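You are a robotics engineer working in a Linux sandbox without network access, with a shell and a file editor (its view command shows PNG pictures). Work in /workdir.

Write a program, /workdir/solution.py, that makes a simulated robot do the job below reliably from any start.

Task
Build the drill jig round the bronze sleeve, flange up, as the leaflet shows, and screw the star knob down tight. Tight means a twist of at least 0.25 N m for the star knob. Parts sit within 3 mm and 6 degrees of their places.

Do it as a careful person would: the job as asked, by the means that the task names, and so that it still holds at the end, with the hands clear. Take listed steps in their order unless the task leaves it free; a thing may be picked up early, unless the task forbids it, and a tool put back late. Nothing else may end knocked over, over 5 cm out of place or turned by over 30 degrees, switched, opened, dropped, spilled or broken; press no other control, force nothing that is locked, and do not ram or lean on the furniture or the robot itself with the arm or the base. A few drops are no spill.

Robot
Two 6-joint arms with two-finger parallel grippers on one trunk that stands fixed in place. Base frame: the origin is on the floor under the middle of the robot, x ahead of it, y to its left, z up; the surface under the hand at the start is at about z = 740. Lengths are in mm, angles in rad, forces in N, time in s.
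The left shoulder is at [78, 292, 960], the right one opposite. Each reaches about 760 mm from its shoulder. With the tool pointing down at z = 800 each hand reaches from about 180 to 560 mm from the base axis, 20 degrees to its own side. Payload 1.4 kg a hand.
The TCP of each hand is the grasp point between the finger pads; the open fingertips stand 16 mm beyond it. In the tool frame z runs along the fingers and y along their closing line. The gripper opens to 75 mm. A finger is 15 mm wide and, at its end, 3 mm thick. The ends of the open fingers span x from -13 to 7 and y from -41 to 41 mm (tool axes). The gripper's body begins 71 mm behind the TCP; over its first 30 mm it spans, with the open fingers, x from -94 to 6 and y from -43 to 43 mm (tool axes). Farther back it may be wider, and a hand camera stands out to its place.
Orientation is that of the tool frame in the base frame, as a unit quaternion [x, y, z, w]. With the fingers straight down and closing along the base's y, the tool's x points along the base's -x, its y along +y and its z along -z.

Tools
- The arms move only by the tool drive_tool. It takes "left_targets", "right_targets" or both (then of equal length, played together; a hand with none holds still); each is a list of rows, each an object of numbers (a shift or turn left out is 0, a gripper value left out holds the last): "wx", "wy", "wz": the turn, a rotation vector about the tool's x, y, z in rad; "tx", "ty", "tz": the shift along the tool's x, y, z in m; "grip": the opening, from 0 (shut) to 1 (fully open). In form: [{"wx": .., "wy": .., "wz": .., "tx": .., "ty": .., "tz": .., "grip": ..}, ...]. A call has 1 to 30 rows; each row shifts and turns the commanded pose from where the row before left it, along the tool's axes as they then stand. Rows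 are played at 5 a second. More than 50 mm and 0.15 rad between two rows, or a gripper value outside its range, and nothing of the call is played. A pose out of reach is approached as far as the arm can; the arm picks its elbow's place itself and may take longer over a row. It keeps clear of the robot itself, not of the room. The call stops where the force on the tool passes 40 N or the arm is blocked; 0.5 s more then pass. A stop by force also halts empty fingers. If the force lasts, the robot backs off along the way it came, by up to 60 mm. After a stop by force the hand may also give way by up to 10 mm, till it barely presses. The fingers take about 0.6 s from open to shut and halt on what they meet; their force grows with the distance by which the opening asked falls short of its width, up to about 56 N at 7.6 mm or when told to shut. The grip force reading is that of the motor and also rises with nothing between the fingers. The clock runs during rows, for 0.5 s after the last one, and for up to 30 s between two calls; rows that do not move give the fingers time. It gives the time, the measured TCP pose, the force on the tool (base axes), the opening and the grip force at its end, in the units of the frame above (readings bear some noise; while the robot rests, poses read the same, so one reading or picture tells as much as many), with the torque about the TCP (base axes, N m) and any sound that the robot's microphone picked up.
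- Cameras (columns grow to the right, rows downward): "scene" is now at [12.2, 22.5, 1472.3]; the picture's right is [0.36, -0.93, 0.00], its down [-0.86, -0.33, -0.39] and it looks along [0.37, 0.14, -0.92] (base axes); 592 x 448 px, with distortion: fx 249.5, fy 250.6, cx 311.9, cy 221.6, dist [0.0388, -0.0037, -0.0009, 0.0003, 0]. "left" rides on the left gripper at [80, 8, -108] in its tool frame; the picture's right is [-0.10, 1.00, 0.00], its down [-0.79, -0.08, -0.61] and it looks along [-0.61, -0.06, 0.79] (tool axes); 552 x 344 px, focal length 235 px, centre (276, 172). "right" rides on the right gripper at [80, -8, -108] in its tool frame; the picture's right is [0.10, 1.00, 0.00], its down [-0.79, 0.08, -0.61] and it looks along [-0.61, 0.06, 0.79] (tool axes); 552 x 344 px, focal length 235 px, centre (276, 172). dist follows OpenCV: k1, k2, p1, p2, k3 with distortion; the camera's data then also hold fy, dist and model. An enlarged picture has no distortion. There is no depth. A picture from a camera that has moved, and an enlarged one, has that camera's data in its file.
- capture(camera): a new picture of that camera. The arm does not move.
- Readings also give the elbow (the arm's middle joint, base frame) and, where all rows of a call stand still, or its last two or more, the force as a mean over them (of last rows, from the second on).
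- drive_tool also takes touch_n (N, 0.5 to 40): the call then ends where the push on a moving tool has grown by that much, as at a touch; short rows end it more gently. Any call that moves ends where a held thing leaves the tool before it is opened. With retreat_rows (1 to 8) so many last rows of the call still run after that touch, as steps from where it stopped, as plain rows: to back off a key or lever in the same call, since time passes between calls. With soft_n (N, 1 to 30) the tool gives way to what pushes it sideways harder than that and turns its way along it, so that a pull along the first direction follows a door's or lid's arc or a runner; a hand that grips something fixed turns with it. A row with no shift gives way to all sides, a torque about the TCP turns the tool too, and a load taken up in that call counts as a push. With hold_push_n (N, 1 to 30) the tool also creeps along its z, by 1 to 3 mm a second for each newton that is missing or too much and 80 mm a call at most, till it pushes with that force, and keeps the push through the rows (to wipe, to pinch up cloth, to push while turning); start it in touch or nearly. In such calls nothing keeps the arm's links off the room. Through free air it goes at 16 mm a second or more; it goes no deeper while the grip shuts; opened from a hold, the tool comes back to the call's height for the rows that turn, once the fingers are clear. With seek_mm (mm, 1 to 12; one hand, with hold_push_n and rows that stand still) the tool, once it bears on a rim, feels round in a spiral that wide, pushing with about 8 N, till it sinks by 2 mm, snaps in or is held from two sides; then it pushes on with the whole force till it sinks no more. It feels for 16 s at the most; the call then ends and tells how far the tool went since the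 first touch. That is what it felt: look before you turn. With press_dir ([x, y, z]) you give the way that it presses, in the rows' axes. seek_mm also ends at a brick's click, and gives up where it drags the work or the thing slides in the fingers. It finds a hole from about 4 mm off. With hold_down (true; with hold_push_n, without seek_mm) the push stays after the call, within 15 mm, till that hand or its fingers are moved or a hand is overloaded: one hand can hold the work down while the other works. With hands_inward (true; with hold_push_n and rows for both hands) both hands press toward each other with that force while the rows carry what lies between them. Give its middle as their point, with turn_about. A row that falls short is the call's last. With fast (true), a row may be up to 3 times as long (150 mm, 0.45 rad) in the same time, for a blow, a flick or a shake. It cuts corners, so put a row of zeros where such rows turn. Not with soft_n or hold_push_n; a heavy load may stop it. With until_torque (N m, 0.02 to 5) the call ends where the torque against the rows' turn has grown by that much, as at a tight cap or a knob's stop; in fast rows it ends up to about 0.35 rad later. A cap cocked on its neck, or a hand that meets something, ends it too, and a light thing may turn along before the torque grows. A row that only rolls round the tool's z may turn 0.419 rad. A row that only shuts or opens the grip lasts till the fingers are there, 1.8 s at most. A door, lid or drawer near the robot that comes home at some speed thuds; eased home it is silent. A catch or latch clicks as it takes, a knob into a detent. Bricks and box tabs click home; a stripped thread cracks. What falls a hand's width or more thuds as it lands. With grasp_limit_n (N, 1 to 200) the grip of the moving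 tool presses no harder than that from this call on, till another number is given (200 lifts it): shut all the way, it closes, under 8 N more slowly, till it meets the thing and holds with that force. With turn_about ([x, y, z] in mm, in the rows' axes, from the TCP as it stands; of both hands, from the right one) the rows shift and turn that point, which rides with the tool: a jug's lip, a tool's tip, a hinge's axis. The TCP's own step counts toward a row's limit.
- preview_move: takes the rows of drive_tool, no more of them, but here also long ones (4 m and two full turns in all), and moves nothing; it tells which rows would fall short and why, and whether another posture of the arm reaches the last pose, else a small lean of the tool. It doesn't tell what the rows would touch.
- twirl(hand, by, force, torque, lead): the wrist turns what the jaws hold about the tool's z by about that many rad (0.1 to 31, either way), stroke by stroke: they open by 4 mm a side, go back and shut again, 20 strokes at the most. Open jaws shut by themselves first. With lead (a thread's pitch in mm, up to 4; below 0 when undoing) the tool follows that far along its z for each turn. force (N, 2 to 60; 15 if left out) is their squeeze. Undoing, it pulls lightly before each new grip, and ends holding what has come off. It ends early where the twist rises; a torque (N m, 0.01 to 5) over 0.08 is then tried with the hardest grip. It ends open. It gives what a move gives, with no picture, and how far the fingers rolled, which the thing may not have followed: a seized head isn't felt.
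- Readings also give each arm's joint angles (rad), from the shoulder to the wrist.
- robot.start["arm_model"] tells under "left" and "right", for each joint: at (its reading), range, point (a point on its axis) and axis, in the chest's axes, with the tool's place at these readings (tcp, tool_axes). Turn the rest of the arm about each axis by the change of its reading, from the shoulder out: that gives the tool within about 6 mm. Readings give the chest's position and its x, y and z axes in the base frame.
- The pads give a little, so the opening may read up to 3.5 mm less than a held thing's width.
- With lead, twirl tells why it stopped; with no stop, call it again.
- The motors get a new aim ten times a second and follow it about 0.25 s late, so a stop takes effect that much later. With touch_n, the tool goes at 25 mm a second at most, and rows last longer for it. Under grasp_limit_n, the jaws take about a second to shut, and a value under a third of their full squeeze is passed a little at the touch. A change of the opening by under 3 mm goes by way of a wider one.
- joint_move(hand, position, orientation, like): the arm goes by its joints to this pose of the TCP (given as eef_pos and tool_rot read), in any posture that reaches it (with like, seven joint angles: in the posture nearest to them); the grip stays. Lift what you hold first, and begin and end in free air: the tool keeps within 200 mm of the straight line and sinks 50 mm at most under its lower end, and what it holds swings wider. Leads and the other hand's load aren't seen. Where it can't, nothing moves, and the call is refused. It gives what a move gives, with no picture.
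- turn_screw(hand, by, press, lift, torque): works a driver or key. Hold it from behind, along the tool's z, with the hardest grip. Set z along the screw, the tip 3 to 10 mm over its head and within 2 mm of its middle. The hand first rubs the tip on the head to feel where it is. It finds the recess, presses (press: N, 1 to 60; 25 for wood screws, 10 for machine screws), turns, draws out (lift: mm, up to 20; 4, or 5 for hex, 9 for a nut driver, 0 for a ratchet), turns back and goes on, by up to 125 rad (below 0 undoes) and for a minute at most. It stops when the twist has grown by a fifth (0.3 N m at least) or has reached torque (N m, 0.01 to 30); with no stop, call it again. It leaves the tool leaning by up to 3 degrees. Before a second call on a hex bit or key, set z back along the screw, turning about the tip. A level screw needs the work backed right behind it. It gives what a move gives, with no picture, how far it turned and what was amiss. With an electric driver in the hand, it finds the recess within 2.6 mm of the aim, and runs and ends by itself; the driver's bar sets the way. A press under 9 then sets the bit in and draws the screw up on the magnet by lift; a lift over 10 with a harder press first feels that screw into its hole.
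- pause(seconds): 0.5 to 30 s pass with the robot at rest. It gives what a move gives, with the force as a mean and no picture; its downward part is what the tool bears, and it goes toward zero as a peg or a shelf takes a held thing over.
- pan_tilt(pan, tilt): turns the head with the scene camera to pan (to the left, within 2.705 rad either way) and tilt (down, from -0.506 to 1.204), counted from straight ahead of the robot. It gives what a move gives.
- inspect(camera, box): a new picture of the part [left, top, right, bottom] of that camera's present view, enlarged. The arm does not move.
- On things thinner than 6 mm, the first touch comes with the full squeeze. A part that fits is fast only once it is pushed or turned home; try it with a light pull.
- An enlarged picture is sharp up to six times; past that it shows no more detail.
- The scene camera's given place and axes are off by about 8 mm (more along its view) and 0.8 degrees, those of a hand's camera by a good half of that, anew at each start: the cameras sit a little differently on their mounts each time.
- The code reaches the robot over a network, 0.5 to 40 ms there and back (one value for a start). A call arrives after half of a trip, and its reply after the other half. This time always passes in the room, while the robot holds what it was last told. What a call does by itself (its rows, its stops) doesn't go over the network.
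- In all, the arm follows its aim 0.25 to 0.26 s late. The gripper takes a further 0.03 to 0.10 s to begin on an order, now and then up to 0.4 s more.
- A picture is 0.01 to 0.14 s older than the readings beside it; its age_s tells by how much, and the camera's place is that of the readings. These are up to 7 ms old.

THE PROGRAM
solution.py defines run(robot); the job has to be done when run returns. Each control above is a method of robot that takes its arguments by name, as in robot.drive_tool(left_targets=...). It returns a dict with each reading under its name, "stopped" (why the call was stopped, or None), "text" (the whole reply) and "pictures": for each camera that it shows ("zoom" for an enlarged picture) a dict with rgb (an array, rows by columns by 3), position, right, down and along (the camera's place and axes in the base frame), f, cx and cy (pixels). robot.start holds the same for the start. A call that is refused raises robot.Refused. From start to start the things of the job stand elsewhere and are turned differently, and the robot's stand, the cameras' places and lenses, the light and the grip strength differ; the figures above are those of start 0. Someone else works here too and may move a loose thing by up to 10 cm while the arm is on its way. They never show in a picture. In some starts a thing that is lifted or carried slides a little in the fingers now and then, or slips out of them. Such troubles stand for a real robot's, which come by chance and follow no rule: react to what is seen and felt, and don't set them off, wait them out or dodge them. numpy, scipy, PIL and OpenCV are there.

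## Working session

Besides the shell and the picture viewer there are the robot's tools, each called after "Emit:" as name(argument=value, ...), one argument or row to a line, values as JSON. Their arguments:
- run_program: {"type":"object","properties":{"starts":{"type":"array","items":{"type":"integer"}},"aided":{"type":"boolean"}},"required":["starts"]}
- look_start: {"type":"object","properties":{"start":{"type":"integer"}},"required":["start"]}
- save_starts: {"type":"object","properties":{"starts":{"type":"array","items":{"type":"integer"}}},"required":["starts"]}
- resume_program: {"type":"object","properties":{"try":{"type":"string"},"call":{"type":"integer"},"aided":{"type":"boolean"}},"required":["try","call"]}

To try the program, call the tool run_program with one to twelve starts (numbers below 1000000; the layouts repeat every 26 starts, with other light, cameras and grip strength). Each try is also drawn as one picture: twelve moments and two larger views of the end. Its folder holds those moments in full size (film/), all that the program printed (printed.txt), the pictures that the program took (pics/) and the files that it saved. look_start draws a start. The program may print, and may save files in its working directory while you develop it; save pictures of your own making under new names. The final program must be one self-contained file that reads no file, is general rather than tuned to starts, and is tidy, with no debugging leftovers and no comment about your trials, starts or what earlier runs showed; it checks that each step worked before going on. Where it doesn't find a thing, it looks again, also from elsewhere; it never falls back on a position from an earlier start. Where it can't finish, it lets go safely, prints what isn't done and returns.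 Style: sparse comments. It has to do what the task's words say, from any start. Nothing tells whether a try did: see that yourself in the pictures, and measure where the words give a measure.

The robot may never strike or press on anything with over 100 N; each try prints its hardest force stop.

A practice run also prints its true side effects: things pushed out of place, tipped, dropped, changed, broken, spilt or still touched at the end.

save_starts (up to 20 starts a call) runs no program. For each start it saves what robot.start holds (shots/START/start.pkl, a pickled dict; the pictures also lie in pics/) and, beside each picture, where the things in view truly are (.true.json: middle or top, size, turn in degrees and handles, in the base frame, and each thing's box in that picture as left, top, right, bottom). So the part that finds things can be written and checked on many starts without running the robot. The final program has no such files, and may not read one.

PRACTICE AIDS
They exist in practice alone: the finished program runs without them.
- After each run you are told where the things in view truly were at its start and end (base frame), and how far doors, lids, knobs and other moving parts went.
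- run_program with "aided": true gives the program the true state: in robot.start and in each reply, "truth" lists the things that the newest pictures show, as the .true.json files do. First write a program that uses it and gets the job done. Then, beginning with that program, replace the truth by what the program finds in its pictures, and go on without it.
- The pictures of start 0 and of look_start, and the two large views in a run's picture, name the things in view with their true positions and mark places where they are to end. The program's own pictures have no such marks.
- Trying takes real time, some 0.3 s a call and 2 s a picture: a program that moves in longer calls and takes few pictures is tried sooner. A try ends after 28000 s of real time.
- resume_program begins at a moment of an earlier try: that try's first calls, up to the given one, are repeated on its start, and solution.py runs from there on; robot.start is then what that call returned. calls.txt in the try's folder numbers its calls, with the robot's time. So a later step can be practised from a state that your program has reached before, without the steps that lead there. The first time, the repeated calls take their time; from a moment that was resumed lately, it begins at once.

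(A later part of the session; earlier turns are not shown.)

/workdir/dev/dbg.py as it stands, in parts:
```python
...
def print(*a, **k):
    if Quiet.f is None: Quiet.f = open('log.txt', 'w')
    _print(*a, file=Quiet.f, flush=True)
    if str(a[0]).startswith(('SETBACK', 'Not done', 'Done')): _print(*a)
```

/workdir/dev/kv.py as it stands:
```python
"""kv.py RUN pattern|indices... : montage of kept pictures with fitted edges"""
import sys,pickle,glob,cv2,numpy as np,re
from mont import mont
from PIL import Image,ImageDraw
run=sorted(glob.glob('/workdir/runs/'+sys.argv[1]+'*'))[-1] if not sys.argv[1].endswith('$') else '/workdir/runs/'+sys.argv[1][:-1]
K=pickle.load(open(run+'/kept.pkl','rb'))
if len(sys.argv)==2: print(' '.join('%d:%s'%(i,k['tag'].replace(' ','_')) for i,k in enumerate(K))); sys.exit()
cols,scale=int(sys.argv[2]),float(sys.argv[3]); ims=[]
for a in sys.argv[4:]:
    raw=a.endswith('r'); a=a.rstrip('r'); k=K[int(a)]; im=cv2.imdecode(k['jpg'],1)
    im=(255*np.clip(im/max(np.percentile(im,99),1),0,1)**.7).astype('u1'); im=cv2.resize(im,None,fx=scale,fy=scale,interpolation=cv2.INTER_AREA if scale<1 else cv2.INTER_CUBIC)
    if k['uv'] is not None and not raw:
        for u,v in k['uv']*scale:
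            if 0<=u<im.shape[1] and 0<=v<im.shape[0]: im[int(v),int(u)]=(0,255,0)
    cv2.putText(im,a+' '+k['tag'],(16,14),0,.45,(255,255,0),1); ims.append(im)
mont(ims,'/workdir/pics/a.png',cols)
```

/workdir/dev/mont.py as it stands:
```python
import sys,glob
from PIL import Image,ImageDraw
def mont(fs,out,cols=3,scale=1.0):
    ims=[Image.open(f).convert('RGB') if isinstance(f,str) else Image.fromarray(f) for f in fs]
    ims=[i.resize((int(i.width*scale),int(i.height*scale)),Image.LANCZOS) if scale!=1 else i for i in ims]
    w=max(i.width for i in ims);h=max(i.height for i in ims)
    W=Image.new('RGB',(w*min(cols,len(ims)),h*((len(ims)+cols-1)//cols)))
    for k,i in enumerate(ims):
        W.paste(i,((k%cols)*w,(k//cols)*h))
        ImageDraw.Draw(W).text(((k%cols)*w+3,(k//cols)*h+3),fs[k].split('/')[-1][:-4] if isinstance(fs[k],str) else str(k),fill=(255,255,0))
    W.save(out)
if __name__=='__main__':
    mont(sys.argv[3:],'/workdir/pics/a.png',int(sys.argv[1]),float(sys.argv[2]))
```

```bash
cd /workdir/runs; grep -n "pillar" 026_start4/log.txt | cut -c1-200 | sed -n 1,16p | grep -v STOCK; echo; sed -n '/^slide.*sleeve/,/^slide.*\[\]/p' 026_start5/log.txt | cut -c1-170 | tail -32; grep -B3 -A3 "tight travel -[18][2.]" 026_*/log.txt | cut -c1-150; cd ../dev; python3 kv.py 026_start8 | tr ' ' '\n' | sed -n '50,100p' | tr '\n' ' '
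```

```text
99:  locate pillar 0.78 109 [ 616.52 -160.88  745.33] [ 3.7  40.04  0.77]
100:pillar right cost 4.9 [ 36. 270.] False t 521.4
101:  locate pillar 0.77 161 [ 618.7  -159.89  745.07] [ 2.17  0.99 -0.26]
102:  locate pillar 0.76 140 [ 618.73 -157.59  745.64] [0.03 2.3  0.57]
104:  locate pillar 0.77 126 [ 618.06 -157.21  745.85] [-0.67  0.38  0.21]
123:  locate pillar 0.21 144 [ 652.7  -146.83  736.48] [34.3  -0.83 -8.08]
124:SETBACK the pillar is not where it was 639.7
126:TRUTH [('base', 359, 141, 814, 174, 0), ('ring', 359, 141, 766, -77, 0), ('sleeve', 359, 141, 803, 101, 0), ('pillar', 303, 146, 796, -66, 0), ('bush', 463, -413, 752, 85, 0), ('pillar', 617, -200
127:  locate pillar 0.72 160 [ 610.88 -214.72  743.76] [ 5.35 -8.16 -0.79]
128:pillar right cost 2.2 [ 28. 270.] False t 668.7
129:  locate pillar 0.71 238 [ 610.73 -216.15  745.99] [-0.15 -1.42  2.23]
130:  locate pillar 0.70 244 [ 610.54 -216.05  746.03] [-0.19  0.1   0.04]

cal left 0.84 worst 0.4 [ 0.16 -0.04  0.48  2.04  1.73 -0.83] [636.28 197.74 741.28] [0.24 0.92]
cal left 0.82 worst 0.5 [-0.11 -0.89  1.61  1.91  0.53 -2.95] [632.62 204.62 741.5 ] [0.34 0.96]
cal left 0.83 worst 1.9 [ 0.04 -0.03  0.2   2.71  1.05 -1.74] [636.53 200.19 741.09] [0.23 0.58]
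cal left 0.79 worst 3.6 [ 0.12  0.39 -0.26  2.89  0.58 -2.14] [637.38 208.44 742.98] [0.51 0.92]
cal left 0.81 worst 4.1 [ 0.14  0.27 -0.17  2.91  0.7  -2.08] [635.78 203.33 740.91] [0.07 0.58]
cal left 0.81 worst 3.8 [ 0.13  0.3  -0.22  2.93  0.69 -2.15] [636.23 205.84 740.87] [0.37 0.91]
calibrated 3.672824052502943 [-0.19  0.33 -0.28  2.95  0.68 -2.13]
slide [-226.99  101.29    0.  ] left [ 36. 225.] ['sleeve']
  locate sleeve 0.78 398 [482.76 238.56 741.07] [-12.37   2.68   1.14]
sleeve left cost 3.8 [ 20. 345.] [470. 450.] t 78.7
  locate sleeve 0.76 662 [483.07 238.32 741.24] [ 0.31 -0.24  0.17]
  locate sleeve 0.77 720 [483.05 238.24 741.71] [-0.02 -0.08  0.47]
  at grasp [-0.37 -0.22 -1.82]
  width 57.7 56.9
  load 0.78 679 [-0.13 -1.    0.12] [-0.92 -0.02 -0.  ] 57.7
STOP 111.6 stopped in row 12 (left hand): the held thing left the tool; the commanded pose is now the measured one []
SETBACK the sleeve slipped out 111.6
STOCK [('leaflet', 783, 328), ('base', 647, 199), ('holder', 531, -55), ('plate', 387, 512), ('sleeve', 496, 342, 'LYING'), ('knob', 388, 178), ('ring', 573, 519), ('pill
TRUTH [('base', 648, 210, 814, 129, 0), ('ring', 574, 529, 746, -90, 0), ('sleeve', 486, 378, 764, 30, 76), ('pillar', 551, 39, 796, -104, 0), ('bush', 460, 154, 752, -34
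slide [-226.97  101.29    0.  ] left [ 36. 225.] ['sleeve']
  locate sleeve 0.72 441 [486.96 345.43 760.26] [-9.41  3.57  3.97]
sleeve left cost 4.1 [ 44. 330.] [570. 400.] t 139.5
  locate sleeve 0.64 739 [486.81 347.31 759.62] [-0.16  1.88 -0.64]
  locate sleeve 0.67 755 [486.93 347.59 759.65] [0.13 0.28 0.03]
  at grasp [0.19 0.24 0.27]
  width 57.7 56.6
  load 0.69 716 [-0.64  0.08  0.55] [ 0.01 -0.68  0.  ] 57.7
  load 0.68 710 [ 0.17 -0.04 -0.03] [-0.01 -0.02  0.  ] 57.7
  down 3 3.7171651265565515
  down -5 3.2086971443401353
  locate sleeve 0.75 612 [566.97 400.48 741.9 ] [-0.62 -0.27 -1.56]
slide [-217.56   97.73    0.  ] left [ 36. 225.] []
026_start4/log.txt-  at grasp [1.38 0.08 0.5 ]
026_start4/log.txt-  width 20.3 50.5
026_start4/log.txt-  load 0.67 176 [-0.52  0.76 -3.42] [-0.    2.12  0.  ] 20.0
026_start4/log.txt:tight travel -1.4
026_start4/log.txt-  load 0.74 236 [-0.23 -0.19 -0.02] [-0.17  0.27 -0.  ] 20.0
026_start4/log.txt-  jig 0.72 288 [ 2.44 -3.3   2.61] [ 0.33 -0.24]
026_start4/log.txt-  part at [  4.68   2.06 100.3 ] [-0.86  0.01  0.45]
--
026_start4/log.txt-  seat push 2 [ 1.67 -0.35 -0.55]
026_start4/log.txt-  jig 0.71 505 [ 0.38  0.04 -0.32] [ 0.5  -0.31]
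026_start4/log.txt-  seen 0.66 113 [0.34 0.06 1.32]
026_start4/log.txt:tight travel -12.0
026_start4/log.txt-  locate collar 0.72 232 [ 317.34 -298.02  740.35] [-2.51  1.52  0.94]
026_start4/log.txt-collar right cost 3.3 [ 28. 210.] False t 1123.5
026_start4/log.txt:tight travel -8.4
026_start4/log.txt-  locate collar 0.71 489 [ 316.95 -298.06  740.67] [-0.39 -0.05  0.32]
026_start4/log.txt-  locate collar 0.66 558 [ 316.78 -298.17  740.78] [-0.17 -0.1   0.1 ]
026_start4/log.txt-  at grasp [-0.24  0.87 -0.14]
49:locate_pillar 50:load_pillar 51:load_pillar 52:jig 53:load_pillar 54:jig 55:jig 56:jig 57:seat 58:locate_plate 59:locate_plate 60:locate_plate 61:load_plate 62:load_plate 63:jig 64:load_plate 65:locate_plate 66:locate_plate 67:locate_plate 68:locate_plate 69:load_plate 70:load_plate 71:jig 72:jig 73:jig 74:load_plate 75:jig 76:jig 77:seat 78:locate_bush 79:locate_bush 80:locate_bush 81:load_bush 82:load_bush 83:jig 84:load_bush 85:jig 86:jig 87:seat 88:jig 89:seat 90:locate_bush 91:locate_bush 92:locate_bush 93:locate_bush 94:locate_bush 95:load_bush 96:load_bush 97:jig 98:load_bush 99:jig 
```

```bash
cd /workdir/dev; python3 kv.py 026_start8 2 1 63 71 90 91; grep -n "231.5" -B6 -A6 ../runs/026_start5/log.txt | cut -c1-200; python3 - <<'EOF'
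import cv2
im=cv2.imread('/workdir/runs/026_start5/stock3.jpg'); print(im.shape)
cv2.imwrite('/workdir/pics/b.png',im[0:850,250:1350])
EOF
```

```text
35-slide [-217.56   97.73    0.  ] left [ 36. 225.] []
36-  locate base 0.78 341 [634.63 199.78 740.68] [-2.93 -2.5  -0.61]
37-  locate base 0.76 419 [635.24 201.86 741.37] [0.61 2.08 0.69]
38-  locate base 0.75 431 [635.81 202.69 741.5 ] [0.57 0.83 0.13]
39-  at grasp [-0.1  -1.53 -0.6 ]
40-  width 18.8 57.3
41:STOP 231.5 stopped in row 7 (left hand): the arm was blocked; the commanded pose is now the measured one []
42-  slide [-11.21   3.53  -3.35] [-3.01  1.35  0.  ] [-0.5  -2.51  0.21] 18.3 [7.4, -2.3, -10.9]
43-  slide [-2.24  3.44 -2.19] [-5.25  2.06  0.  ] [-0.24 -0.83  0.43] 18.3 [4.9, -3.5, -9.9]
44-  slide [ 1.52  3.07 -2.04] [-5.7   2.74  0.  ] [-0.15  0.15  0.23] 18.3 [6.9, -3.5, -8.6]
45-  slide [ 1.85  0.32 -1.66] [-5.4   3.36  0.  ] [-0.07  0.27  0.99] 18.3 [5.3, -3.5, -9.9]
46-  slide [ 0.24 -0.68 -1.52] [-5.03  3.42  0.  ] [-0.1   0.01  1.24] 18.3 [6.0, -4.0, -9.1]
47-  slide [ 0.49 -0.88 -1.33] [-4.98  3.29  0.  ] [-0.02 -0.    1.16] 18.3 [6.0, -4.2, -8.6]
(962, 1850, 3)
```

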